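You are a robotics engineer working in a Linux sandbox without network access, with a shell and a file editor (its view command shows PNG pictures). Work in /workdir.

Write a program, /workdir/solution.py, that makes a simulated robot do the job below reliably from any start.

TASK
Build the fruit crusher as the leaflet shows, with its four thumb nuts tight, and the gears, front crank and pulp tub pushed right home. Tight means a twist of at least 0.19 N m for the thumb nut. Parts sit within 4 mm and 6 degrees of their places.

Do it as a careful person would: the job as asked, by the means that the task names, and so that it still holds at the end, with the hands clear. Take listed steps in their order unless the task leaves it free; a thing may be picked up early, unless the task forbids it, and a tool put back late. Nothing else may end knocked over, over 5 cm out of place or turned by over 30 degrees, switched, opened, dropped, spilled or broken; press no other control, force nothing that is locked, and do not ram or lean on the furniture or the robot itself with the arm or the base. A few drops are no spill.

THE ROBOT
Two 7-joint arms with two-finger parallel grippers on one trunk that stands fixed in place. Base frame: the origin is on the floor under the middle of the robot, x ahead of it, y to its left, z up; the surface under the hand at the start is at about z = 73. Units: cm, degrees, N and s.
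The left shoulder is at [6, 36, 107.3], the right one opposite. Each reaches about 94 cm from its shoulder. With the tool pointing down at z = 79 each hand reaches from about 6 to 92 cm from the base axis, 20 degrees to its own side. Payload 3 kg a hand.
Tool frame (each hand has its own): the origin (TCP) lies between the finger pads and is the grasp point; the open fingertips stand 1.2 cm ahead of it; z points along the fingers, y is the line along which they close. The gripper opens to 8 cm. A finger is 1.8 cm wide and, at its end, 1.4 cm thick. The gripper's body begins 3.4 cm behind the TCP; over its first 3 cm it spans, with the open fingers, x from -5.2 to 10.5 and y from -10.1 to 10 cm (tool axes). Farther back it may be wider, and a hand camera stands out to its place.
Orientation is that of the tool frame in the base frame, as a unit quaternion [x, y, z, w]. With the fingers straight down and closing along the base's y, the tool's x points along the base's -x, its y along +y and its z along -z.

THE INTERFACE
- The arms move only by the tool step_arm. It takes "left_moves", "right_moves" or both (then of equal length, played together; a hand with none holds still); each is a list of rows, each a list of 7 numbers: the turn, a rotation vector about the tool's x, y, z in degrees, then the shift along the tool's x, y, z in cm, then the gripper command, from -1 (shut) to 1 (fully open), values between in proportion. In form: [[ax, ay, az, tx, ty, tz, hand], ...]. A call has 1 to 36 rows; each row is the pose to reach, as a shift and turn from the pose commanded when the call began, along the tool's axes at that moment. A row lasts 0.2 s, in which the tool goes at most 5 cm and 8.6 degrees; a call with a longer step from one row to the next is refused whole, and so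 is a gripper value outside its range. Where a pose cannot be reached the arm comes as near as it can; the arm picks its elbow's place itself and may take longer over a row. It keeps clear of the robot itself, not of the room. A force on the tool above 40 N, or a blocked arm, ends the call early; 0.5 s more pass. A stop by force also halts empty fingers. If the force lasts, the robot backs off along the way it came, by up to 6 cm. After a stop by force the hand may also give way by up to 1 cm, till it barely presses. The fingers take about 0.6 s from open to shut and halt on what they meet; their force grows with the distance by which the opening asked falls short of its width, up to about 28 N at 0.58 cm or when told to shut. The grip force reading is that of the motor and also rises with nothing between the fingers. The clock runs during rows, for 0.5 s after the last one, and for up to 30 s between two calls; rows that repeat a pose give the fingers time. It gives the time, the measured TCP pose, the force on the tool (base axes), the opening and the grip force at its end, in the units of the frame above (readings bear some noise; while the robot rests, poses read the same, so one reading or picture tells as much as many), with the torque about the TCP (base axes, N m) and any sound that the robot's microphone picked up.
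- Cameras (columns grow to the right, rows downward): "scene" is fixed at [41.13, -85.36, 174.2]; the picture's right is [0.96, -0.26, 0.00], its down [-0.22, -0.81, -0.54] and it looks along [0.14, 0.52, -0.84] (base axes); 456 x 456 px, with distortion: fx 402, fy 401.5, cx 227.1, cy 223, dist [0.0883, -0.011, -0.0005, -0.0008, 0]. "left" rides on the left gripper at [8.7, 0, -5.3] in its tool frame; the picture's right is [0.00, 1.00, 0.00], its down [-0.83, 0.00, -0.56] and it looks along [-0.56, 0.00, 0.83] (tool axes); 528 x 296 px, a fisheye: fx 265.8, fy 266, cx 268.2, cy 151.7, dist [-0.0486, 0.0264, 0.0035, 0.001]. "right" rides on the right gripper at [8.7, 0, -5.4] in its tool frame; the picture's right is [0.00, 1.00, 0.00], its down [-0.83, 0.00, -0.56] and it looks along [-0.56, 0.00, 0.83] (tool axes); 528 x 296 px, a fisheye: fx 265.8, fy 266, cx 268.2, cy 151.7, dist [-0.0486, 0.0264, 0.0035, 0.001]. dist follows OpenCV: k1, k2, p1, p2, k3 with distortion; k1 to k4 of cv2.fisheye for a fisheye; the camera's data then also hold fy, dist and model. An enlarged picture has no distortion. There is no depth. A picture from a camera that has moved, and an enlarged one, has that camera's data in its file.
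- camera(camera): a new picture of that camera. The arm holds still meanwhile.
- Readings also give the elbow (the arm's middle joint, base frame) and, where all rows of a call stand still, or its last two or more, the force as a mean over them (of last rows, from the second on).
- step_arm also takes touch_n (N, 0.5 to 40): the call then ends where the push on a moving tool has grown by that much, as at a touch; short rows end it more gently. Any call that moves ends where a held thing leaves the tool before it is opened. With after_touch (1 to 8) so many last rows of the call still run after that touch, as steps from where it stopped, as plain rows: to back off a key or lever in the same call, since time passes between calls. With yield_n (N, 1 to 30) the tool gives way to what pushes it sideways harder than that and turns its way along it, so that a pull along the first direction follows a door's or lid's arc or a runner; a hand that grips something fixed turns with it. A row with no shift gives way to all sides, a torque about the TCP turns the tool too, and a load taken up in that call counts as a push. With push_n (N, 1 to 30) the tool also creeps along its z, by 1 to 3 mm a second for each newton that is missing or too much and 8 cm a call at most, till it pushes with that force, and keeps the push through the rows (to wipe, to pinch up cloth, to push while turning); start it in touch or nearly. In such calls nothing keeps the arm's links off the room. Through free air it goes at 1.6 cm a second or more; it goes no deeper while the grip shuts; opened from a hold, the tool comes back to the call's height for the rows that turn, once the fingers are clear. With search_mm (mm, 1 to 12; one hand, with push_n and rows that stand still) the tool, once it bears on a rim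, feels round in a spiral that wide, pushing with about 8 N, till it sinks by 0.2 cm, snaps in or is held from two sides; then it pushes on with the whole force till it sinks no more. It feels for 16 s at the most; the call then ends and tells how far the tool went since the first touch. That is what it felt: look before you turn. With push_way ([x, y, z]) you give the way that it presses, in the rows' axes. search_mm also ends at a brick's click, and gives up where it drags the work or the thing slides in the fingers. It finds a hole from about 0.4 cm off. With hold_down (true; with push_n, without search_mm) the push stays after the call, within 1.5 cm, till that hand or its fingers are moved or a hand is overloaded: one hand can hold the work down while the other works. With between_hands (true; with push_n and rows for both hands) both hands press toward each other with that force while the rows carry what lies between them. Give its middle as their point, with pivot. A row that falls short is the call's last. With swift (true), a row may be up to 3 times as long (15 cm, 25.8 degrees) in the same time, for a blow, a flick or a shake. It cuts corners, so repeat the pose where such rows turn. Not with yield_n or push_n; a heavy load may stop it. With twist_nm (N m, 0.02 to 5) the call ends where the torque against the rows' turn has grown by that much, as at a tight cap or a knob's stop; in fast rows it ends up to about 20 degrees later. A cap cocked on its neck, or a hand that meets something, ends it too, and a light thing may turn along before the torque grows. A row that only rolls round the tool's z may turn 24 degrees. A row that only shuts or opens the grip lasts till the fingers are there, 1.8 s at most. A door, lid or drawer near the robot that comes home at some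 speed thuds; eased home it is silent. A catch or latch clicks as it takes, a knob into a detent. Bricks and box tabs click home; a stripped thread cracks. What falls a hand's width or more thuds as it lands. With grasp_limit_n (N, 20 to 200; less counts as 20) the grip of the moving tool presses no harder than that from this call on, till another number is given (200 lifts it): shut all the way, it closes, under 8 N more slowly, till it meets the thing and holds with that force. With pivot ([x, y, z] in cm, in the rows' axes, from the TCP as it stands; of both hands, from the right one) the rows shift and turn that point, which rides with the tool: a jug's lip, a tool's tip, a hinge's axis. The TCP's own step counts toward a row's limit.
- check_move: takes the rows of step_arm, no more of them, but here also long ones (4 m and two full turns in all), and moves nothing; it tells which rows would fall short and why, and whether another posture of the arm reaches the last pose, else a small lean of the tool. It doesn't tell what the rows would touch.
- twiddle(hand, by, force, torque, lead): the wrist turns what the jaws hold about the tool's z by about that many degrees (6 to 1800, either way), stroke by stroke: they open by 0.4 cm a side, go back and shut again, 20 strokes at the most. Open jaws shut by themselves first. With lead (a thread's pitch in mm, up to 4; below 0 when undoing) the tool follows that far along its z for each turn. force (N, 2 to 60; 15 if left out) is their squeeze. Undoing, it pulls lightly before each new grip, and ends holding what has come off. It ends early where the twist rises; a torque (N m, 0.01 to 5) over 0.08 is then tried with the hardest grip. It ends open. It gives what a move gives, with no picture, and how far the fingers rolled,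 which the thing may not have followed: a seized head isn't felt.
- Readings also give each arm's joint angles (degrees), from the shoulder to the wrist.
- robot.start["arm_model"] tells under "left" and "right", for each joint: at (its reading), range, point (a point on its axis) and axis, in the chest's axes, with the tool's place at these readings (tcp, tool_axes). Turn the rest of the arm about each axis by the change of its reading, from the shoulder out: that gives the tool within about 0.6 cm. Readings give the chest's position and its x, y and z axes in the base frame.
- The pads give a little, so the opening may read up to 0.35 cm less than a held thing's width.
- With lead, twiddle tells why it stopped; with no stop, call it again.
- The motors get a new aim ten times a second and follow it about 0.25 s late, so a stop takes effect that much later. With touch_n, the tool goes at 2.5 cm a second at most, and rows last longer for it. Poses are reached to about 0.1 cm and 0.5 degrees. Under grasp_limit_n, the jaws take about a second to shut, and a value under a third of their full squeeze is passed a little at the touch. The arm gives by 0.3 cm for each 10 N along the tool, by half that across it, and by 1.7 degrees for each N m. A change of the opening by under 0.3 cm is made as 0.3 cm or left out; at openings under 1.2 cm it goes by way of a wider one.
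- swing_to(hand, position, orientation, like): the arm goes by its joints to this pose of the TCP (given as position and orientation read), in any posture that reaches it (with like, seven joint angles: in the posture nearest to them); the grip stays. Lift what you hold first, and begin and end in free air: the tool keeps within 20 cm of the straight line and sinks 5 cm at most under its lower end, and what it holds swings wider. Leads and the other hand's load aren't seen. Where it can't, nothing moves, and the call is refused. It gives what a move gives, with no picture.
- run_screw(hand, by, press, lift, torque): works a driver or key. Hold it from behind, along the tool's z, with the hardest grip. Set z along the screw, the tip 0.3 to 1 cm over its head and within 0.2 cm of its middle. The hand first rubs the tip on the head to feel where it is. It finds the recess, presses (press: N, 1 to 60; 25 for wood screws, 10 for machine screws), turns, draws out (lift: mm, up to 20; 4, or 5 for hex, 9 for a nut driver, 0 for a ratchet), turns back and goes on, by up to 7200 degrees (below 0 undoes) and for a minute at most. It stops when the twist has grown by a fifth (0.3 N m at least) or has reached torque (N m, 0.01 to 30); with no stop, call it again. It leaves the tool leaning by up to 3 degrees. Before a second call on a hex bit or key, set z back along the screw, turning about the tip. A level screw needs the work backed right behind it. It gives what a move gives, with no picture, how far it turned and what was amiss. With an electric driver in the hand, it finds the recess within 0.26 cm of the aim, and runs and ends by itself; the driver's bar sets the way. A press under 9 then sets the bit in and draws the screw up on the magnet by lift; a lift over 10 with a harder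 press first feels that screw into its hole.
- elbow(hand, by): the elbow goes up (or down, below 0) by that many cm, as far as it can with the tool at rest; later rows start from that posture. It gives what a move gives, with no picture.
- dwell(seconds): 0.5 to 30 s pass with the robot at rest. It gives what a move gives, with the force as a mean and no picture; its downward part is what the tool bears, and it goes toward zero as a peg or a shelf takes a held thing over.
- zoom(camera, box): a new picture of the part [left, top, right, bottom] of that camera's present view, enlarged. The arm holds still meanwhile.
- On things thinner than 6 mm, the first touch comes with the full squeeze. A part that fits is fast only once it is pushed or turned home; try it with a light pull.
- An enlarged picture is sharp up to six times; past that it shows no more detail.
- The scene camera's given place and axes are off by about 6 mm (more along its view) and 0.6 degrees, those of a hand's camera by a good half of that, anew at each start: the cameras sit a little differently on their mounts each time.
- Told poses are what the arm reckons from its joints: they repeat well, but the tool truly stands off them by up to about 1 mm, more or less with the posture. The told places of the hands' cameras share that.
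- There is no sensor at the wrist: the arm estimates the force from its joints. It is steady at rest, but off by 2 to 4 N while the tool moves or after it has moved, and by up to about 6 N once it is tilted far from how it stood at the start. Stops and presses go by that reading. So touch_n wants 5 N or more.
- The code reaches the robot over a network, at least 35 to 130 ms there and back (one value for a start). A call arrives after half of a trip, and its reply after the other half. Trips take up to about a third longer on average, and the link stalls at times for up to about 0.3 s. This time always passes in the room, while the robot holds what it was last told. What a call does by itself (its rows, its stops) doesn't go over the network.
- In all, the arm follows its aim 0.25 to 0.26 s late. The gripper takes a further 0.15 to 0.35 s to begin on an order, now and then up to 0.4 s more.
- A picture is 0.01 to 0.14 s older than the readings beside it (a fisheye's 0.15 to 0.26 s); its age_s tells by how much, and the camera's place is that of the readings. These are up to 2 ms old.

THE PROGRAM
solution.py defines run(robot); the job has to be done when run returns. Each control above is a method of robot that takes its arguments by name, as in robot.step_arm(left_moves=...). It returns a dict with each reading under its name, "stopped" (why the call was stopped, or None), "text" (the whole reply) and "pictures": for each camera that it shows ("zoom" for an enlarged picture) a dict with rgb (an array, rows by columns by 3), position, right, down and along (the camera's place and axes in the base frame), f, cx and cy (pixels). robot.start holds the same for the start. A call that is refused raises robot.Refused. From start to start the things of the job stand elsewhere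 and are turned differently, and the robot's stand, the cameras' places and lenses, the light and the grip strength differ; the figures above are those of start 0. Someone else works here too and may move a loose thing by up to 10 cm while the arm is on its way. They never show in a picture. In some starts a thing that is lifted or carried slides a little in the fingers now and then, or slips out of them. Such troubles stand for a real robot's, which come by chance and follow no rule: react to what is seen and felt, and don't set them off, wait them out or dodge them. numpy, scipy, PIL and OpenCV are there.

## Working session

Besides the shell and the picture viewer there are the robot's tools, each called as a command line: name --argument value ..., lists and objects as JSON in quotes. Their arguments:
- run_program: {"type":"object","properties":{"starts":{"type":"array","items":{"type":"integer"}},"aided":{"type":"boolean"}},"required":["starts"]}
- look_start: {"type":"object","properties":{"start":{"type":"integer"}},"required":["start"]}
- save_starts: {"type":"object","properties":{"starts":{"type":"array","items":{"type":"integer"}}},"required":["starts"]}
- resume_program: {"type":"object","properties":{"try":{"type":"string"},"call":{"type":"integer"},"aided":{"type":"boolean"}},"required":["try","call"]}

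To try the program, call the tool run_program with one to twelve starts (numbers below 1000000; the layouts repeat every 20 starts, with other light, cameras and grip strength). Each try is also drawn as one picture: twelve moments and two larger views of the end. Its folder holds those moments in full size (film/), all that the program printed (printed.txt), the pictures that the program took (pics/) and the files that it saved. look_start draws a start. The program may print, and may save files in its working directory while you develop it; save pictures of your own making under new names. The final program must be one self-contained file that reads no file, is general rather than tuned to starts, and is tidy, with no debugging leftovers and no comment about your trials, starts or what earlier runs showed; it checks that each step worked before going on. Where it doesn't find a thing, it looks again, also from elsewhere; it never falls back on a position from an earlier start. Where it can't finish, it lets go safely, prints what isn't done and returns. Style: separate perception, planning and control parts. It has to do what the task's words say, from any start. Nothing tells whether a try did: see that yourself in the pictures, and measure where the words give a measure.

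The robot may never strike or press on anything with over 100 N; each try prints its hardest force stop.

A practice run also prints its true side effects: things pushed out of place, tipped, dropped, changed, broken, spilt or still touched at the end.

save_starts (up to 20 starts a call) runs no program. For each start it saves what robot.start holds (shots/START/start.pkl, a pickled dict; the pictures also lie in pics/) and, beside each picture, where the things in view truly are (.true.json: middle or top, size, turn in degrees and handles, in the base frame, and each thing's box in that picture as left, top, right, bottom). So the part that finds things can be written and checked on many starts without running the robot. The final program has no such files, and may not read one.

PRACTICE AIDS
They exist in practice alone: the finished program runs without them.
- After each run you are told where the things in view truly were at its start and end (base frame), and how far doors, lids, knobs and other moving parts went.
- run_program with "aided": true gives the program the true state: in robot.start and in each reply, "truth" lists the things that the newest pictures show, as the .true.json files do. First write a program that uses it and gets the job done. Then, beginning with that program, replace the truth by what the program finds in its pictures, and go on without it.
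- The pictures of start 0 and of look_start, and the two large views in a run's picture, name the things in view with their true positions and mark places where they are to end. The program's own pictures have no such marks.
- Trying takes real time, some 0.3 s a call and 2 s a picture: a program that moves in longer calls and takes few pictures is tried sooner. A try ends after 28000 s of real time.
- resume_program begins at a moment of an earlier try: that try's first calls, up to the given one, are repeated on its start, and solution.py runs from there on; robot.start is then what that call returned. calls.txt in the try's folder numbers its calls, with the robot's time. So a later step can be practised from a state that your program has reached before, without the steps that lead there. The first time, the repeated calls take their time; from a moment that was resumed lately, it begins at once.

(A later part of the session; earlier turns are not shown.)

```bash
cd /workdir && cat src/55_handle.py src/60_job.py
```

```text
class Handler:
    """Looks at, picks up, carries and lines up things, with one arm at a time."""

    def __init__(self, robot):
        self.robot = robot
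        self.left, self.right = Arm(robot, "left"), Arm(robot, "right")
        self.arm = self.left
        self.scene = Scene()
        self.planner = Planner(self.scene, [self.right, self.left])
        self.frames = {}
        self.headroom = 27
        self.load = self.grip = self.grasp = self.origin = None
        self.last_seen = []

    # ---- Moving ----

    def obstacles(self):
        return Obstacles(self.scene.level + self.headroom, self.scene.bodies(self.load))

    def movers(self, tool):
        held = [(self.load.shape, tool @ self.grasp)] if self.load else []
        return hand_bodies(tool, self.arm.opening) + held

    def travel(self, goal):
        """Goes over all things to a pose. A load may have swung, so it is lowered by feel."""
        arm = self.arm
        path = route(arm.kinematics, arm.joints, arm.tool, goal, self.movers, self.obstacles())
        if self.load:
            arm.follow(path[:-1], 0.6, 3)
            arm.close_in(goal, 14)
        else:
            arm.follow(path)
        if abs(arm.joints[2]) > 30:
            arm.raise_elbow()

    def park(self):
        side = 1 if self.arm is self.left else -1
        self.travel(hold(self.arm.kinematics.shoulder + [14, side * 40, 4], side * 60))
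        if self.arm.flipped or abs(self.arm.joints[2]) > 40:
            self.arm.unwind()

    def use(self, arm):
        if arm is not self.arm or arm.flipped:
            self.park()
            self.arm = arm
            if arm in self.frames:
                self.scene.move_frame(self.frames[arm])

    def use_near(self, point):
        """Changes arms if the point is too far for the one in use."""
        def distance(arm):
            return np.linalg.norm((point - arm.kinematics.shoulder)[:2])

        self.use(self.arm if distance(self.arm) < 72 else min(self.frames, key=distance))

    # ---- Looking ----

    def look(self, target, distance, radius, yaw=None, lean=30):
        """A view of a ball about the target, or None if the arm can't get there."""
        yaw = self.arm.kinematics.bearing(target) if yaw is None else yaw
        for pose in viewpoints(self.arm, self.obstacles(), target, distance, yaw, lean):
            self.travel(pose)
            return self.arm.picture(target, radius)
        return None

    def find_frame(self):
        self.use(self.right)
        for spot in ((58, -15), (58, 15), (58, -45)):
            wide = self.look([*spot, TABLE_Z], 50, 50, yaw=0, lean=20)
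            for patch in wide.patches("green")[:2] if wide else ():
                view = self.look(wide.on_level(patch, TABLE_Z + 8), 40, 21, yaw=0)
                found = self.scene.sightings([view], Finder("frame"), 1) if view else []
                for pose, _ in found:
                    self.scene.add("frame", pose @ turn(Z, 180 * (pose[0, 0] < 0)))
                    return
        raise Setback("the frame is nowhere to be seen")

    def calibrate_camera(self):
        arm = self.arm
        target = apply(self.scene.frame, [0, 0, 10])
        bearing = arm.kinematics.bearing(target)
        side = 1 if arm is self.right else -1
        views = [self.look(target, 32, 15, bearing + side * swing, 10) for swing in (-70, 40, 150)]
        pads = []
        for opening in (6.5, 2.0):
            arm.set_jaws(opening)
            pads.append(arm.picture(apply(arm.tool, PAD_MIDDLE * Z), opening / 2 + 2.4))
        arm.set_jaws(8)
        arm.correction, self.frames[arm] = calibrate([v for v in views if v], pads, self.scene.frame)
        note('calibrated', arm.side, arm.correction, to_twist(self.frames[arm]))  #D
        self.scene.move_frame(self.frames[arm])
        self.scene.level = np.mean([frame[2, 3] for frame in self.frames.values()])

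    def overhead(self, target, swing=0):
        """A wide view from above, or None."""
        self.arm.jaws = 8
        return self.look([*target[:2], self.scene.level], 47, 26, self.arm.kinematics.bearing(target) + swing)

    def sweep(self, swing=0):
        """Views of the arm's own half of the table."""
        for spot in STATIONS[self.arm.side]:
            yield self.overhead(apply(self.scene.frame, [*spot, 0]), swing)

    def views_of(self, target, radius):
        """A view from where the hand is and then, as more are wanted, from other sides."""
        yield self.arm.picture(target, radius)
        for swing in (50, -50):
            yaw = self.arm.kinematics.bearing(target) + swing
            if view := self.look(target, max(24, 2.5 * radius), radius, yaw, 20):
                yield view

    def survey(self):
        if not self.scene.things:
            self.find_frame()
        views = []
        for arm in (self.right, self.left):
            self.use(arm)
            self.calibrate_camera()
            views += filter(None, self.sweep())
        self.scene.take_stock(views)
        self.seek()
        self.headroom = 6.5

    def lose(self, thing):
        self.scene.things.remove(thing)
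        self.last_seen.append(thing.middle)

    def search_views(self):
        """Views of the places where things were lost, then of the whole table."""
        while self.last_seen:
            place = self.last_seen.pop()
            self.use_near(place)
            for swing in (0, 70, -70):
                yield self.overhead(place, swing)
        for swing in (0, 70):
            for arm in sorted(self.frames, key=lambda arm: arm is not self.arm):
                self.use(arm)
                yield from self.sweep(swing)

    def examine(self, kind, place):
        """Looks closely, from above and from two sides, at what may be a missing thing."""
        radius = SHAPES[kind].radius + 3.5
        bearing = self.arm.kinematics.bearing(place)
        views = [self.look(place, max(26, 2.2 * radius), radius, bearing + swing, lean)
                 for swing, lean in ((0, 34), (60, 5), (-60, 5))]
        if any(views):
            self.scene.make_out(list(filter(None, views)), kind)

    def seek(self):
        """Looks for the things that the scene lacks."""
        views, examined = filter(None, self.search_views()), collections.defaultdict(list)
        while missing := self.scene.missing():
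            view = next(views, None)
            if view is None:
                raise Setback(f"no {' and no '.join(missing)} can be found")
            for kind in missing:
                for pose in self.scene.likenesses(view, kind)[:4]:
                    place = apply(pose, SHAPES[kind].middle)
                    if kind in self.scene.missing() and all(
                            np.linalg.norm(place - other) > 3 for other in examined[kind]):
                        examined[kind].append(place)
                        self.examine(kind, place)

    def locate(self, thing, view=None):
        """Measures a loose thing from close by. Tells whether it is still there."""
        view = view or self.arm.picture(thing.middle, thing.shape.radius + 1.5)
        swivel = min(4, np.degrees(0.2 / thing.shape.radius))
        slack = [0.25, 0.25, 0.06, 0.2, 3 if thing.kind in ("roller", "gear") else 0.2, swivel]
        pivot = shift(*thing.middle) @ turn(Z, heading(thing.pose[:3, 1]) - 90)
        pose, rating = search([view], thing.shape, thing.pose, slack, self.scene.bodies(thing), pivot)
        note('locate', thing.kind, twist_between(thing.pose, pose), rating)  #D
        show(view, [(thing.shape, pose)], self.scene.bodies(thing), f'locate {rating:.2f}')  #D
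        thing.pose = pose
        if rating < SURE:
            self.lose(thing)
        return rating >= SURE

    def measure_frame(self, view, *without):
        """Takes the frame's pose from a view, so that the arm's own errors drop out."""
        scene = self.scene
        scene.move_frame(self.frames[self.arm])
        pivot = shift(*self.arm.tool[:3, 3])
        pose, rating = search([view], SHAPES["frame"], scene.frame, [0.07] * 3 + [0.1] * 3,
                              scene.bodies(scene.things[0], *without), pivot)
        note('frame', twist_between(pivot, pose @ inverse(scene.frame) @ pivot), rating)  #D
        if rating > 0.35:
            scene.move_frame(pose)

    def measure_load(self, view):
        """Takes from a view how the load sits between the pads."""
        tool, load = self.arm.tool, self.load
        pivot = tool @ shift(z=PAD_MIDDLE)
        pose, rating = max((search([view], load.shape, tool @ self.grasp, slack,
                                   self.scene.bodies(load), pivot) for slack in (SNUG, SLIPPED)),
                           key=lambda result: result[1])
        note('load', load.kind, to_twist(inverse(tool) @ pose @ self.grip.pose), rating)  #D
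        show(view, [(load.shape, pose)], [], f'load {rating:.2f}')  #D
        if rating < SURE:
            raise Setback(f"the {load.kind} doesn't sit in the hand as it should")
        load.pose, self.grasp = pose, inverse(tool) @ pose

    def inspect(self, thing, slack, is_right=lambda place: True):
        """Measures a thing on the frame, and tells whether its place there is right.

        If it seems not to be, it is looked at from other sides too.
        """
        seen = False
        for widening, view in enumerate(self.views_of(thing.middle, thing.shape.radius + 3), 1):
            self.measure_frame(view)
            others = self.scene.bodies(thing)
            pose, rating = search([view], thing.shape, thing.pose, np.multiply(slack, widening),
                                  others, thing.pose)
            note('inspect', thing.kind, to_twist(inverse(self.scene.frame) @ pose), rating)  #D
            show(view, [(thing.shape, pose), others[0]], others[1:], f'inspect {rating:.2f}')  #D
            if rating > SURE:
                thing.pose, seen = pose, True
                if is_right(inverse(self.scene.frame) @ pose):
                    return True
        if not seen:
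            self.lose(thing)
            raise Setback(f"the {thing.kind} is not on the frame")
        return False

    # ---- Handling ----

    def pick(self, move):
        thing, grip = move.thing, move.grip
        self.use(move.arm)
        arm = self.arm
        arm.jaws = grip.width + SPARE_OPENING
        self.travel(thing.pose @ move.symmetry @ grip.pose @ shift(z=-HOVER))
        if not self.locate(thing):
            raise Setback(f"the {thing.kind} is not where it was")
        tool = thing.pose @ move.symmetry @ grip.pose
        arm.follow([tool @ shift(z=-4)], 0.5)
        arm.close_in(tool)
        arm.set_jaws(0)
        if not -0.5 < arm.opening - grip.width < 0.3:
            arm.set_jaws(max(arm.opening, grip.width) + 0.8)
            self.withdraw()
            self.locate(thing)
            raise Setback(f"the jaws missed the {thing.kind}")
        self.load, self.grip, self.grasp = thing, grip, inverse(grip.pose)
        self.origin = arm.tool @ self.grasp
        arm.follow([pose @ grip.pose for pose in way_out(thing.kind, grip, self.origin)], 0.25)
        between = (apply(arm.tool @ self.grasp, thing.shape.middle) + arm.tool[:3, 3]) / 2
        self.measure_load(arm.picture(between, thing.shape.radius + 1))

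    def let_go(self, spare=0.8):
        """Opens the jaws and draws the hand back. Returns what it held."""
        thing, self.load = self.load, None
        thing.pose = self.arm.tool @ self.grasp
        self.arm.set_jaws(self.grip.width + spare)
        self.withdraw()
        return thing

    def withdraw(self):
        """Draws the empty hand back along its fingers, as far as there is room."""
        arm = self.arm
        obstacles = Obstacles(self.scene.level, self.scene.bodies())
        poses = [arm.tool @ shift(z=-back) for back in (HOVER, 6, 4.5, 3)]
        roomy = [pose for pose, room in zip(poses, arm.kinematics.solve(poses)[1])
                 if room > 0 and obstacles.clearance(self.movers(pose)[2:], 0.3) >= 0.3]
        arm.follow(roomy[:1] or poses[-1:], 0.3)

    def set_down(self, goal):
        """Lowers the load onto the table through these poses."""
        tools = [pose @ inverse(self.grasp) for pose in goal]
        self.travel(tools[0])
        self.arm.creep(tools[1:], 2.0)
        if (self.arm.tool - tools[-1])[2, 3] > 0.6:
            self.arm.missed.append(tools[-1])
            raise Setback(f"there is no room to set the {self.load.kind} down")
        thing = self.let_go()
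        thing.pose, thing.bore_known = goal[-1], False
        self.locate(thing)

    def carrying_to(self, place):
        """The tool pose that has the load at a place given in the frame's axes."""
        return self.scene.frame @ place @ inverse(self.grasp)

    def line_up(self, place, focus, radius):
        """Brings the load to a place on the frame by looking at both in one view."""
        if gap(self.arm.tool, self.carrying_to(place))[0] > 1:
            self.scene.move_frame(self.frames[self.arm])
            self.travel(self.carrying_to(shift(z=1.5) @ place))
        for tolerance in (0.25, 0.25, 0.35, 0.5, 0.5):
            view = self.arm.picture(apply(self.scene.frame, focus), radius)
            self.measure_load(view)
            self.measure_frame(view)
            show(view, [(self.load.shape, self.load.pose), self.scene.bodies()[0]], self.scene.bodies(self.load)[1:], 'line up')  #D
            goal = self.carrying_to(place)
            distance, angle = gap(self.arm.tool, goal)
            note('line up', twist_between(self.arm.tool, goal))  #D
            if max(distance, angle / 6) < tolerance:
                return
            self.arm.creep([goal], 2.0)
        raise Setback(f"the {self.load.kind} can't be lined up")

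    def slide(self, *places, speed=0.8, touch=9):
        """Eases the load through places on the frame. Returns how far off the last one it ends."""
        self.arm.creep([self.carrying_to(place) for place in places], speed, touch)
        note('slide', to_twist(inverse(self.scene.frame @ places[-1]) @ self.arm.tool @ self.grasp), self.arm.stopped)  #D
        return (inverse(self.scene.frame) @ self.arm.tool @ self.grasp - places[-1])[:3, 3]

    def ease_in(self, entry, way, run_up, depth, focus, radius, force=9):
        """Slides the load `depth` past the place where it begins to engage, feeling round a snag."""
        def along(distance, aside=np.zeros(3)):
            return shift(*distance * way + aside) @ entry

        across = np.eye(3)[way == 0]
        for reach in (0, 0.12, 0.22):
            self.line_up(along(-run_up), focus, radius)
            for aside in ring(reach, 0, 6 if reach else 1, 150 * reach)[:, :2] @ across:
                self.slide(along(-0.3, aside), speed=1.2)
                if self.slide(along(0.55, aside), speed=0.5) @ way > -0.25:
                    rest = self.slide(along(depth, aside / 2), speed=11 / force, touch=force)
                    if rest @ way > -0.2 - force / 60:
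< truncated lines 321-413 >
...s None:
                raise Setback(f"no {kind} can be brought to its place")
            note('action', type(action).__name__, action.arm.side, kind, action.thing.middle, action.cost, 'direct' if getattr(action, 'goal', None) is goal else 'DETOUR')  #D
            if isinstance(action, Stroke):
                (self.slide_bar if kind == "bar" else self.square_up)(action)
                continue
            self.pick(action)
            if action.goal is goal:
                return
            self.set_down(action.goal)
        raise Setback(f"the {kind} can't be taken up the right way")

    def slide_bar(self, stroke):
        """Pushes a bar with the open fingers, or draws it between them."""
        start, end = (self.scene.frame @ pose for pose in stroke.path[1:])
        way = (end - start)[:3, 3]
        if stroke.opening < 8:
            self.pinch(stroke)
        else:
            way -= (0.4 + self.shove(stroke)[0]) * unit(way)
        stroke.thing.pose = shift(*way) @ stroke.thing.pose
        self.locate(stroke.thing)

    def square_up(self, stroke):
        """Lets the jaws turn a part their own way, so that it can be gripped from there."""
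        self.pinch(stroke)
        self.lose(stroke.thing)

    def leave_on_frame(self, place, spare=0.8):
        """Lets the load go, expecting it to settle at a place."""
        self.load.fitted = True
        thing = self.let_go(spare)
        thing.pose = self.scene.frame @ place
        return thing

    def confirm(self, thing, seat, slack, axis=Z):
        """Checks by eye that a part sits in its seat. One that doesn't counts as loose again."""
        def seated(place):
            tilt = np.degrees(np.linalg.norm(place[:3, :3] @ axis - axis))
            return gap(place, seat)[0] < 0.28 and tilt < 3

        if not self.inspect(thing, slack, seated):
            thing.fitted = False
            raise Setback(f"the {thing.kind} doesn't sit right")

    def press_home(self, thing, home, face, way, attitudes, opening, slack):
        """Pushes a part with the fingertips on its `face` until it stops, and checks where that is."""
        rest = home - (inverse(self.scene.frame) @ thing.pose)[:3, 3]
        paths = pushes(home + face, way, max(rest @ way, 0) + 0.7, attitudes)
        short, stopped = self.shove(self.planner.stroke(thing, paths, opening), PRESS_FORCE)
        thing.pose = shift(*self.scene.frame[:3, :3] @ (rest - max(short, 0) * way)) @ thing.pose
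        if not (self.inspect(thing, slack, lambda at: (home - at[:3, 3]) @ way < 0.2) and stopped):
            raise Setback(f"the {thing.kind} is not right home")

    # ---- Blocks, rollers and bars ----

    def fit_block(self, end, side):
        seat = shift(end * SHAFT_X, side * WALL_Y, NOTCH_FLOOR + 1.3)
        block = self.scene.fitted_at("block", seat)
        if block is None:
            self.fetch("block", [shift(z=4.5) @ seat, seat])
            self.ease_in(shift(z=2.6) @ seat, -Z, 0.8, 2.7, seat[:3, 3] + 2 * Z, 5)
            block = self.leave_on_frame(seat)
        self.confirm(block, seat, [0.1, 0.1, 0.1, 1, 1, 1])

    def fit_roller(self, end):
        """The roller only just fits between the blocks. So its far end is rested on the far
        block, and its near end is swung down, dipped in and drawn to the near block."""
        def resting(tilt):
            return (shift(end * SHAFT_X, BODY_Y + 0.55, WALL_TOP + 0.05) @ turn(X, -tilt)
                    @ shift(0, -BODY_Y, 2.28))

        seat = on_shaft(end, 0, MESH / 2)
        roller = self.scene.fitted_at("roller", seat)
        if roller is None:
            hang = next((tilt for tilt in range(HANG, 30, -8)
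                         if self.planner.reaches("roller", shift(z=6) @ resting(tilt + 5), seat)), 30)
            self.fetch("roller", [shift(z=4) @ resting(hang), resting(hang / 2), resting(-5), seat])
            self.line_up(shift(z=2.5) @ resting(hang), seat[:3, 3] + [0, -1, 2], 13)
            self.slide(shift(z=1) @ resting(hang - 10), resting(hang - 15), speed=1.5)
            self.slide(*[resting(tilt) for tilt in np.linspace(hang - 15, -5, 7)[1:]], speed=2, touch=15)
            drawn = shift(y=-0.8) @ resting(-5)
            y = drawn[1, 3] + self.slide(drawn, speed=0.5, touch=12)[1]
            if self.slide(shift(0, y + 0.45, -0.05) @ seat, touch=15)[2] > 1.2:
                raise Setback("the roller won't go in")
            roller = self.leave_on_frame(seat)
        self.confirm(roller, seat, [0.1, 0.15, 0.2, 1.5, 4, 0.5], Y)

    def fit_bar(self, side):
        """The rollers leave the fingers no room, so the bar slides the last bit by itself."""
        seat = shift(0, side * WALL_Y, WALL_TOP + 0.5)
        bar = self.scene.fitted_at("bar", seat)
        if bar is None:
            self.fetch("bar", [shift(z=4.5) @ seat, shift(z=1.4) @ seat])
            entry = shift(z=STUD_TOP - WALL_TOP) @ seat
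            depth = 1.9 - 0.3 * abs(self.grip.pose[0, 3])
            focus = apply(entry @ self.grip.pose, [4.5 + max(0, self.grasp[0, 3]), 0, 1])
            self.ease_in(entry, -Z, 0.8, depth, focus, 9)
            bar = self.leave_on_frame(seat)
        self.confirm(bar, seat, [0.1, 0.1, 0.2, 0.5, 1.5, 0.5])

    # ---- Nuts ----

    def start_nut(self, entry):
        """Sets a nut on its stud. The jaws stay shut on it."""
        self.fetch("nut", [shift(z=2.4) @ entry, entry])
        self.line_up(shift(z=0.9) @ entry, entry[:3, 3] - Z, 5)
        slip = to_twist(self.grasp @ self.grip.pose)
        if abs(slip[0]) > 0.25 or abs(slip[2]) > 0.5 or abs(slip[4]) > 4:
            raise Setback("the nut sits askew in the fingers")
        self.slide(shift(z=0.3) @ entry)
        self.slide(shift(z=-1.4) @ entry, speed=0.4, touch=6)
        nut, self.load = self.load, None
        nut.fitted, nut.pose = True, self.arm.tool @ self.grasp
        return nut

    def fit_nut(self, end, side):
        seat = shift(end * STUD_X, side * WALL_Y, WALL_TOP + 2.6)
        nut = self.scene.fitted_at("nut", seat)
        if nut is None:
            nut = self.start_nut(shift(*seat[:2, 3], STUD_TOP + 1.6))
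        else:
            place = shift(*seat[:2, 3], (inverse(self.scene.frame) @ nut.pose)[2, 3])
            grips = sorted(FITTING_GRIPS["nut"], key=lambda grip: grip.cost)
            paths = [[shift(z=5) @ place @ grip.pose, place @ grip.pose] for grip in grips]
            self.begin(self.planner.stroke(nut, paths, ROUND_NUT))
        drop = (nut.pose - self.scene.frame @ seat)[2, 3]
        tight = self.arm.screw(NUT_TORQUE, NUT_PITCH_MM, drop, ROUND_NUT)
        nut.pose = self.scene.frame @ seat
        self.withdraw()
        slack = [0.05, 0.05, 0.4, 0.5, 0.5, 0.1]
        if not (self.inspect(nut, slack, lambda at: gap(at, seat)[0] < 0.25) and tight):
            raise Setback("the nut is not tight on its bar")

    # ---- Gears and crank ----

    def shaft_roll(self, end):
        """Measures how far the square of a shaft is turned about y."""
        self.use(self.right)
        view = self.look(apply(self.scene.frame, [end * SHAFT_X, -9.5, SHAFT_Z]), 19, 4, 60, -5)
        if view:
            place = self.scene.frame @ on_shaft(end, 0, MESH / 2)
            others = self.scene.bodies(self.scene.fitted_at("roller", on_shaft(end)))
            pose, rating = search([view], SHAFT, place, [0.1, 0.1, 0.1, 0.1, 20, 0.1], others, place)
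            note('shaft', to_twist(inverse(place) @ pose) + [0, 0, 0, 0, MESH / 2, 0], rating)  #D
            show(view, [(SHAFT, pose)], others, f'shaft {rating:.2f}')  #D
            if rating > SURE:
                return wrap(to_twist(inverse(place) @ pose)[4], 90) + MESH / 2
        raise Setback("the shaft's square can't be made out")

    def turn_shaft(self, end, wanted, tolerance):
        """Brings a shaft near a roll by pinching its square. Returns the roll that it has."""
        for _ in range(3):
            roll = self.shaft_roll(end)
            if abs(roll - wanted) < tolerance:
                return roll
            paths = [[shift(z=5) @ tool, tool] for yaw, lean in ((90, -18), (270, 18))
                     for tool in [on_shaft(end, -9.9, wanted) @ hold((0, 0, 0), yaw, lean)]]
            self.pinch(self.planner.stroke(self.scene.fitted_at("roller", on_shaft(end)), paths, 2))
            tolerance += 2
        raise Setback("the shaft won't stay as it is turned")

    def read_bore(self, gear):
        """Finds how a gear's square hole is turned, which its twelve teeth don't tell."""
        self.use_near(gear.middle)
        for tool in face_views(self.arm, self.obstacles(), gear)[:4]:
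            self.travel(tool)
            view = self.arm.picture(gear.middle, 4.5)
            if not self.locate(gear, view):
                break
            others = self.scene.bodies(gear)
            poses = [gear.pose @ turn(Y, roll) for roll in (0, 30, 60)]
            ratings = [fit([view], BORE, pose, [0.04] * 3 + [0.1, 1, 0.1], others, pose)[1]
                       for pose in poses]
            note('bore', np.array(ratings))  #D
            show(view, [(BORE, poses[np.argmax(ratings)])], others, 'bore')  #D
            if max(ratings) > np.median(ratings) + 0.2:
                gear.pose, gear.bore_known = poses[np.argmax(ratings)], True
                return
        raise Setback("the gear's hole can't be made out")

    def fit_gear(self, end):
        home, slack = on_shaft(end, SHOULDER_Y - 0.695), [0.05, 0.3, 0.05, 0.5, 4, 0.5]
        gear = self.scene.fitted_at("gear", home)
        if gear is None:
            mate = self.scene.fitted_at("gear", on_shaft(-end, SHOULDER_Y))
            roll = self.turn_shaft(end, MESH - self.shaft_roll(-end) if mate else MESH / 2, 5)
            entry = on_shaft(end, SHAFT_END_Y - 0.695, roll)
            self.fetch("gear", [shift(y=-0.9) @ entry, shift(y=1.75) @ entry])
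            self.ease_in(entry, Y, 0.9, 1.75, [end * SHAFT_X, -9, SHAFT_Z], 6)
            gear = self.leave_on_frame(shift(y=1.75) @ entry, 0.5)
            self.inspect(gear, slack)
        self.press_home(gear, home[:3, 3], -0.695 * Y, Y, AT_SHAFT_END, 1.8, slack)

    def fit_crank(self):
        home, slack = on_shaft(-1, SHOULDER_Y - 1.39), [0.05, 0.3, 0.05, 0.5, 30, 0.5]
        crank = self.scene.fitted_at("crank", home)
        if crank is None:
            self.seek()
            flip = 180 * (self.scene.loose("crank")[0].pose[2, 2] < 0)
            entry = on_shaft(-1, SHAFT_END_Y, self.turn_shaft(-1, MESH / 2, 9) + flip)
            self.fetch("crank", [shift(y=-1.1) @ entry, shift(y=1.7) @ entry])
            self.ease_in(entry, Y, 1.1, 1.85, apply(entry, [2, -0.6, 0]), 8, PRESS_FORCE)
            crank = self.leave_on_frame(on_shaft(-1, SHAFT_END_Y + 1.5, 80))
            self.inspect(crank, slack)
        self.press_home(crank, home[:3, 3], -2.9 * Y, Y, AT_SHAFT_END, 0, slack)

    def hang_crank(self):
        """Leads the crank's handle between the jaws, past the mark as need be, till it hangs straight."""
        crank, aim = self.scene.fitted_at("crank", on_shaft(-1)), 90
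        for tolerance in (2, 2, 2.5, 3, 4):
            if crank is None:
                break
            roll = to_twist(inverse(self.scene.frame) @ crank.pose)[4]
            if abs(roll - 90) < tolerance:
                return
            aim += np.clip(90 - roll, -5, 5)
            handles = [apply(on_shaft(-1, SHOULDER_Y - 1.39, angle), [7, -6.2, 0])
                       for angle in np.linspace(roll, aim, 4)]
            paths = [[hold(point, yaw, lean) for point in (handles[0] + 4 * Z, *handles)]
                     for yaw, lean in ((90, -20), (270, 35), (270, 45))]
            self.arm.creep(self.begin(self.planner.stroke(crank, paths, 3.4))[1:], 1.5)
            self.arm.set_jaws(2.2)
            self.arm.set_jaws(3.4)
            crank.pose = crank.pose @ turn(Y, 90 - roll)
            self.withdraw()
            self.inspect(crank, [0.05, 0.1, 0.05, 0.5, 6, 0.5])
        raise Setback("the crank doesn't hang straight down")

    # ---- Hopper and tub ----

    def fit_hopper(self):
        seat = shift(z=SEAT_TOP)
        hopper = self.scene.fitted_at("hopper", seat)
        if hopper is None:
            self.fetch("hopper", [shift(z=3.5) @ seat, seat])
            self.ease_in(shift(z=RIM_TOP), -Z, 1.3, 0.85, [0, 0, SEAT_TOP + 3], 14)
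            hopper = self.leave_on_frame(seat)
        self.confirm(hopper, seat, [0.15, 0.15, 0.2, 1.5, 1.5, 1])

    def fit_tub(self):
        home = shift(0.2, 0, BOARD_TOP)
        tub = self.scene.fitted_at("tub", home)
        if tub is None:
            entry, rest = shift(-16.2, 0, BOARD_TOP + 0.45), shift(-8.4, 0, BOARD_TOP)
            self.fetch("tub", [shift(-1.1, 0, 8) @ entry, shift(-1.1) @ entry, rest])
            self.ease_in(entry, X, 1.1, 7.8, [-13, 0, 5], 12)
            self.slide(rest)
            tub = self.leave_on_frame(rest)
        attitudes = [turn(X, roll) @ tilted(0, -30) for roll in (0, 10, -10, 18, -18)]
        self.press_home(tub, home[:3, 3], np.array([-10, 0, 3.0]), X, attitudes, 0,
                        [0.3, 0.2, 0.05, 0.2, 0.2, 1.5])

    # ---- The whole ----

    def steps(self):
        ends, sides = {1: "rear", -1: "front"}, {1: "left", -1: "right"}
        corners = {(end, side): f"{ends[end]} {sides[side]}" for side in SIGNS for end in SIGNS}
        return ([("finding the parts", self.survey)]
                + [(f"{name} bearing block", self.fit_block, *at) for at, name in corners.items()]
                + [(f"{name} roller", self.fit_roller, end) for end, name in ends.items()]
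                + [(f"{name} keeper bar", self.fit_bar, side) for side, name in sides.items()]
                + [(f"{name} thumb nut", self.fit_nut, *at) for at, name in corners.items()]
                + [(f"{name} gear", self.fit_gear, end) for end, name in ends.items()]
                + [("crank", self.fit_crank), ("crank straight down", self.hang_crank),
                   ("hopper", self.fit_hopper), ("pulp tub", self.fit_tub)])

    def attempt(self, name, step, *where):
        """Does a step, anew after each setback. Tells whether it is done."""
        for retry in range(ATTEMPTS):
            try:
                if retry:
                    self.recover()
                step(*where)
                return True
            except (Setback, self.robot.Refused) as trouble:
                print(f"{name}: {trouble}")
                note('SETBACK', name, trouble)  #D
        return False

    def stand_clear(self):
        if self.load:
            self.recover()
        self.park()


def run(robot):
    builder = Builder(robot)
    left_over = list(itertools.dropwhile(lambda step: builder.attempt(*step), builder.steps()))
    builder.attempt("standing clear", builder.stand_clear)
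    if left_over:
        print("Not done:", ", ".join(step[0] for step in left_over))
    else:
        print("The fruit crusher is built.")
```

```bash
cd /workdir && sed -n 315,380p src/55_handle.py; sed -n 1,36p src/60_job.py; cat src/50_control.py
```

```text
            self.line_up(along(-run_up), focus, radius)
            for aside in ring(reach, 0, 6 if reach else 1, 150 * reach)[:, :2] @ across:
                self.slide(along(-0.3, aside), speed=1.2)
                if self.slide(along(0.55, aside), speed=0.5) @ way > -0.25:
                    rest = self.slide(along(depth, aside / 2), speed=11 / force, touch=force)
                    if rest @ way > -0.2 - force / 60:
                        return
                self.slide(along(-0.3, aside), speed=1.5, touch=25)
            self.slide(along(-run_up), speed=1.5, touch=25)
        raise Setback(f"the {self.load.kind} won't go in")

    def begin(self, stroke):
        """Brings the empty hand down to the start of a stroke. Returns the stroke's other poses."""
        if stroke is None:
            raise Setback("the hand can't get at the part")
        self.use(stroke.arm)
        self.arm.jaws = stroke.opening
        above, *poses = (self.scene.frame @ pose for pose in stroke.path)
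        self.travel(above)
        self.arm.close_in(poses[0])
        return poses

    def pinch(self, stroke):
        """Shuts the jaws on a thing at the start of a stroke, and opens them at its end."""
        onward = self.begin(stroke)[1:]
        self.arm.set_jaws(0)
        if onward:
            self.arm.creep(onward, 2.0, 14)
        self.arm.set_jaws(stroke.opening)
        self.withdraw()

    def shove(self, stroke, force=0):
        """Pushes along a stroke; with a force, on past its end until that force is met.

        Returns how far short of the end it stopped, and whether a force stopped it.
        """
        start, end = self.begin(stroke)
        arm, way = self.arm, unit((end - start)[:3, 3])
        if force:
            arm.creep([shift(*-0.3 * way) @ end], 1.5, 8)
            met = not arm.creep([shift(*1.8 * way) @ end], 0.45, force)
        else:
            met = not arm.creep([end], 1.5, 15)
        short = (end - arm.tool)[:3, 3] @ way
        note('shoved', short, arm.force, met)  #D
        arm.play([shift(*-back * way) @ arm.tool for back in (0.4, 0.8)])
        self.withdraw()
        return short, met

    def recover(self):
        """Gets the hand empty and clear after a setback."""
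        arm, load = self.arm, self.load
        arm.read(self.robot.dwell(seconds=1))
        if load and arm.opening < max(0.05, self.grip.width - 0.9):
            load.pose, self.load = arm.tool @ self.grasp, None
            self.lose(load)
        if self.obstacles().clearance(self.movers(arm.tool)) < 2:
            arm.creep([shift(z=4) @ arm.tool], 2.5, 25)
        if self.load:
            grip = self.grip._replace(pose=inverse(self.grasp))
            try:
                self.set_down(self.planner.put_away(load, arm, grip, self.origin))
            except Setback:
                if not (self.load and arm.stopped):
                    raise
                self.lose(self.let_go())


# ======================================================================================
# The job
# ======================================================================================

ATTEMPTS = 6
NUT_TORQUE, NUT_PITCH_MM, PRESS_FORCE = 0.34, 1.5, 30
ROUND_NUT = 3.85  # The opening at which the jaws pass round a nut's head.
MESH = -15  # The gears mesh where the rolls of the two shafts add up to this.
AT_SHAFT_END = [tilted(90, -25), tilted(90, -35), tilted(270, 25), tilted(270, 35)]


def on_shaft(end, y=0.0, roll=0.0):
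    return shift(end * SHAFT_X, y, SHAFT_Z) @ turn(Y, roll)


class Builder(Handler):
    """The leaflet's steps. Places are given in the frame's axes.

    Each step checks its own result, and can be begun again after a setback.
    """

    def fetch(self, kind, way_in):
        """Takes up a part so that it can go its way in; one that lies badly is shifted first."""
        for _ in range(6):
            self.seek()
            for thing in self.scene.loose(kind):
                if kind == "gear" and slant(kind, thing.pose) <= 45 and not thing.bore_known:
                    self.read_bore(thing)
            goal = [self.scene.frame @ place for place in way_in]
            action = self.planner.next_action(kind, goal)
            if action is None:
                raise Setback(f"no {kind} can be brought to its place")
            note('action', type(action).__name__, action.arm.side, kind, action.thing.middle, action.cost, 'direct' if getattr(action, 'goal', None) is goal else 'DETOUR')  #D
            if isinstance(action, Stroke):


# ======================================================================================
# Control
# ======================================================================================

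class Setback(Exception):
    """A step went wrong in a way that another attempt may mend."""


class Arm:
    """One arm with its gripper and camera."""

    ROW_CM, ROW_DEGREES, ROWS_PER_CALL = 4.8, 8.2, 20

    def __init__(self, robot, side):
        self.robot, self.side = robot, side
        start = robot.start
        chest = from_axes(start["chest position"], start["chest axes"])
        self.kinematics = Kinematics(start["arm_model"][side], chest)
        self.read(start)
        self.lens = {key: start["pictures"][side][key] for key in ("f", "cx", "cy")}
        self.mount = inverse(self.tool) @ View(start["pictures"][side], self.tool, self.opening).told
        self.correction = np.zeros(6)
        self.jaws = min(8.0, self.opening)
        self.missed = []

    def read(self, reply):
        self.tool = shift(*reply[f"{self.side}_position"])
        self.tool[:3, :3] = Rotation.from_quat(reply[f"{self.side}_orientation"]).as_matrix()
        self.force = np.array(reply[f"{self.side}_force"], float)
        self.opening = float(reply[f"{self.side}_gripper_width"])
        self.joints = np.array(reply[f"{self.side}_joint angles"], float)
        self.stopped = reply["stopped"] or ""
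        # The shoulder has two sets of angles for each posture; the flipped one is near its limits.
        self.flipped = abs(self.joints[2]) > 90
        if self.flipped:
            self.joints[:3] = wrap(self.joints[:3] * [1, -1, 1] + [180, 0, 180])

    def play(self, poses, **options):
        """Runs one row for each pose."""
        rows = [[*np.roll(to_twist(inverse(self.tool) @ pose), 3).tolist(), self.jaws / 4 - 1]
                for pose in poses]
        self.read(self.robot.step_arm(**{f"{self.side}_moves": rows}, **options))
        if "left the tool" in self.stopped:
            raise Setback("the part slipped out of the fingers")

    def paced(self, waypoints, pace):
        """One pose a row along the waypoints, easing in and out; `pace` 1 is full speed."""
        points = [self.tool, *waypoints]
        legs = [max(np.divide(gap(a, b), (self.ROW_CM, self.ROW_DEGREES))) + 1e-6
                for a, b in zip(points, points[1:])]
        ends = np.cumsum(legs)
        count = int(np.ceil(ends[-1] / pace + 1.5))
        steps = np.minimum(1, 0.4 * np.minimum(np.arange(count) + 1, count - np.arange(count)))
        poses = []
        for reached in np.cumsum(steps) / steps.sum() * ends[-1]:
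            leg = min(np.searchsorted(ends, reached), len(legs) - 1)
            poses.append(blend(points[leg + 1], points[leg], (ends[leg] - reached) / legs[leg]))
        return poses

    def short_of(self, pose):
        """How far the tool is from a pose, four degrees counting as a cm."""
        return max(np.divide(gap(self.tool, pose), (1, 4)))

    def follow(self, waypoints, pace=1.0, tolerance=0.5):
        """Moves through free air."""
        poses = self.paced(waypoints, pace)
        parts = np.array_split(poses, -(-len(poses) // self.ROWS_PER_CALL))
        for part in parts:
            self.play(self.paced(part, pace) + [part[-1]])
            if not self.stopped and self.short_of(part[-1]) > 0.5:
                self.play(self.paced(part[-1:], pace)[:36])
            if self.stopped or self.short_of(part[-1]) > (tolerance if part is parts[-1] else 3):
                self.missed.append(poses[-1])
                raise Setback(f"the {self.side} arm fell short {self.stopped}")

    def creep(self, waypoints, speed=1.0, touch=10):
        """Moves at `speed` cm/s until it meets `touch` newtons. Tells whether it got through."""
        poses = []
        for start, goal in zip([self.tool, *waypoints], waypoints):
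            distance, angle = gap(start, goal)
            count = int(np.clip(np.ceil(max(distance, angle / 8) / (0.2 * speed)),
                                1, 36 // len(waypoints)))
            poses += [blend(start, goal, (k + 1) / count) for k in range(count)]
        self.play(poses, touch_n=touch)
        if not self.stopped and gap(self.tool, poses[-1])[0] > 0.25:
            self.play([self.tool @ inverse(poses[-1]) @ self.tool])
            return False
        return not self.stopped

    def close_in(self, pose, touch=10):
        """Goes the last bit to a pose among things."""
        if not self.creep([pose], 2.0, touch) and self.short_of(pose) > 0.25:
            self.missed.append(pose)
            raise Setback("something is in the hand's way")

    def set_jaws(self, opening):
        self.jaws = float(np.clip(opening, 0, 8))
        self.play([self.tool])

    def screw(self, torque, pitch_mm, drop, opening):
        """Runs the nut between the jaws down by `drop`. Tells whether it met the torque twice.

        The hand drifts as it twiddles, so it is set back on the nut between the rounds.
        """
        top, sunk, met = self.tool[:3, 3], 0, 0
        for _ in range(8):
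            reply = self.robot.twiddle(hand=self.side, by=540 if met else 1260, force=18,
                                       torque=torque, lead=pitch_mm)
            self.read(reply)
            self.jaws = opening
            met += "torque" in self.stopped
            if met == 2 or (self.stopped and "torque" not in self.stopped):
                break
            sunk = min(drop, sunk + reply["fingers rolled"] / 360 * pitch_mm / 10)
            self.creep([shift(*top - sunk * Z - self.tool[:3, 3]) @ self.tool], 2.0)
        self.set_jaws(opening)
        return met == 2

    def raise_elbow(self):
        self.read(self.robot.elbow(hand=self.side, by=30))

    def unwind(self):
        """Swings the joints back to their usual posture. The hand must be well in the clear."""
        self.read(self.robot.swing_to(
            hand=self.side, position=self.tool[:3, 3].tolist(),
            orientation=Rotation.from_matrix(self.tool[:3, :3]).as_quat().tolist(),
            like=self.kinematics.solve([self.tool])[0][0].tolist()))

    def picture(self, point, radius):
        """An enlarged view of a ball about the point; its eye is reckoned from the tool's reading."""
        local = apply(inverse(self.tool @ self.mount), point)
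        off_axis = np.arctan2(np.linalg.norm(local[:2]), local[2])
        column, row = unit(local[:2]) * off_axis * self.lens["f"] + [self.lens["cx"], self.lens["cy"]]
        half = np.clip(np.arctan2(radius, np.linalg.norm(local)) * self.lens["f"], 44, 205)
        column, row = np.clip(column, half + 1, 527 - half), np.clip(row, 9, 287)
        area = [float(v) for v in (column - half, row - 8, column + half, row + 8)]
        self.read(self.robot.dwell(seconds=0.5))
        reply = self.robot.zoom(camera=self.side, box=area)
        picture = dict(reply["pictures"]["zoom"], position=(self.tool @ self.mount)[:3, 3])
        view = View(picture, self.tool, self.opening)
        view.pose = view.corrected(self.correction)
        keep_view(self, view)  #D
        return view
```

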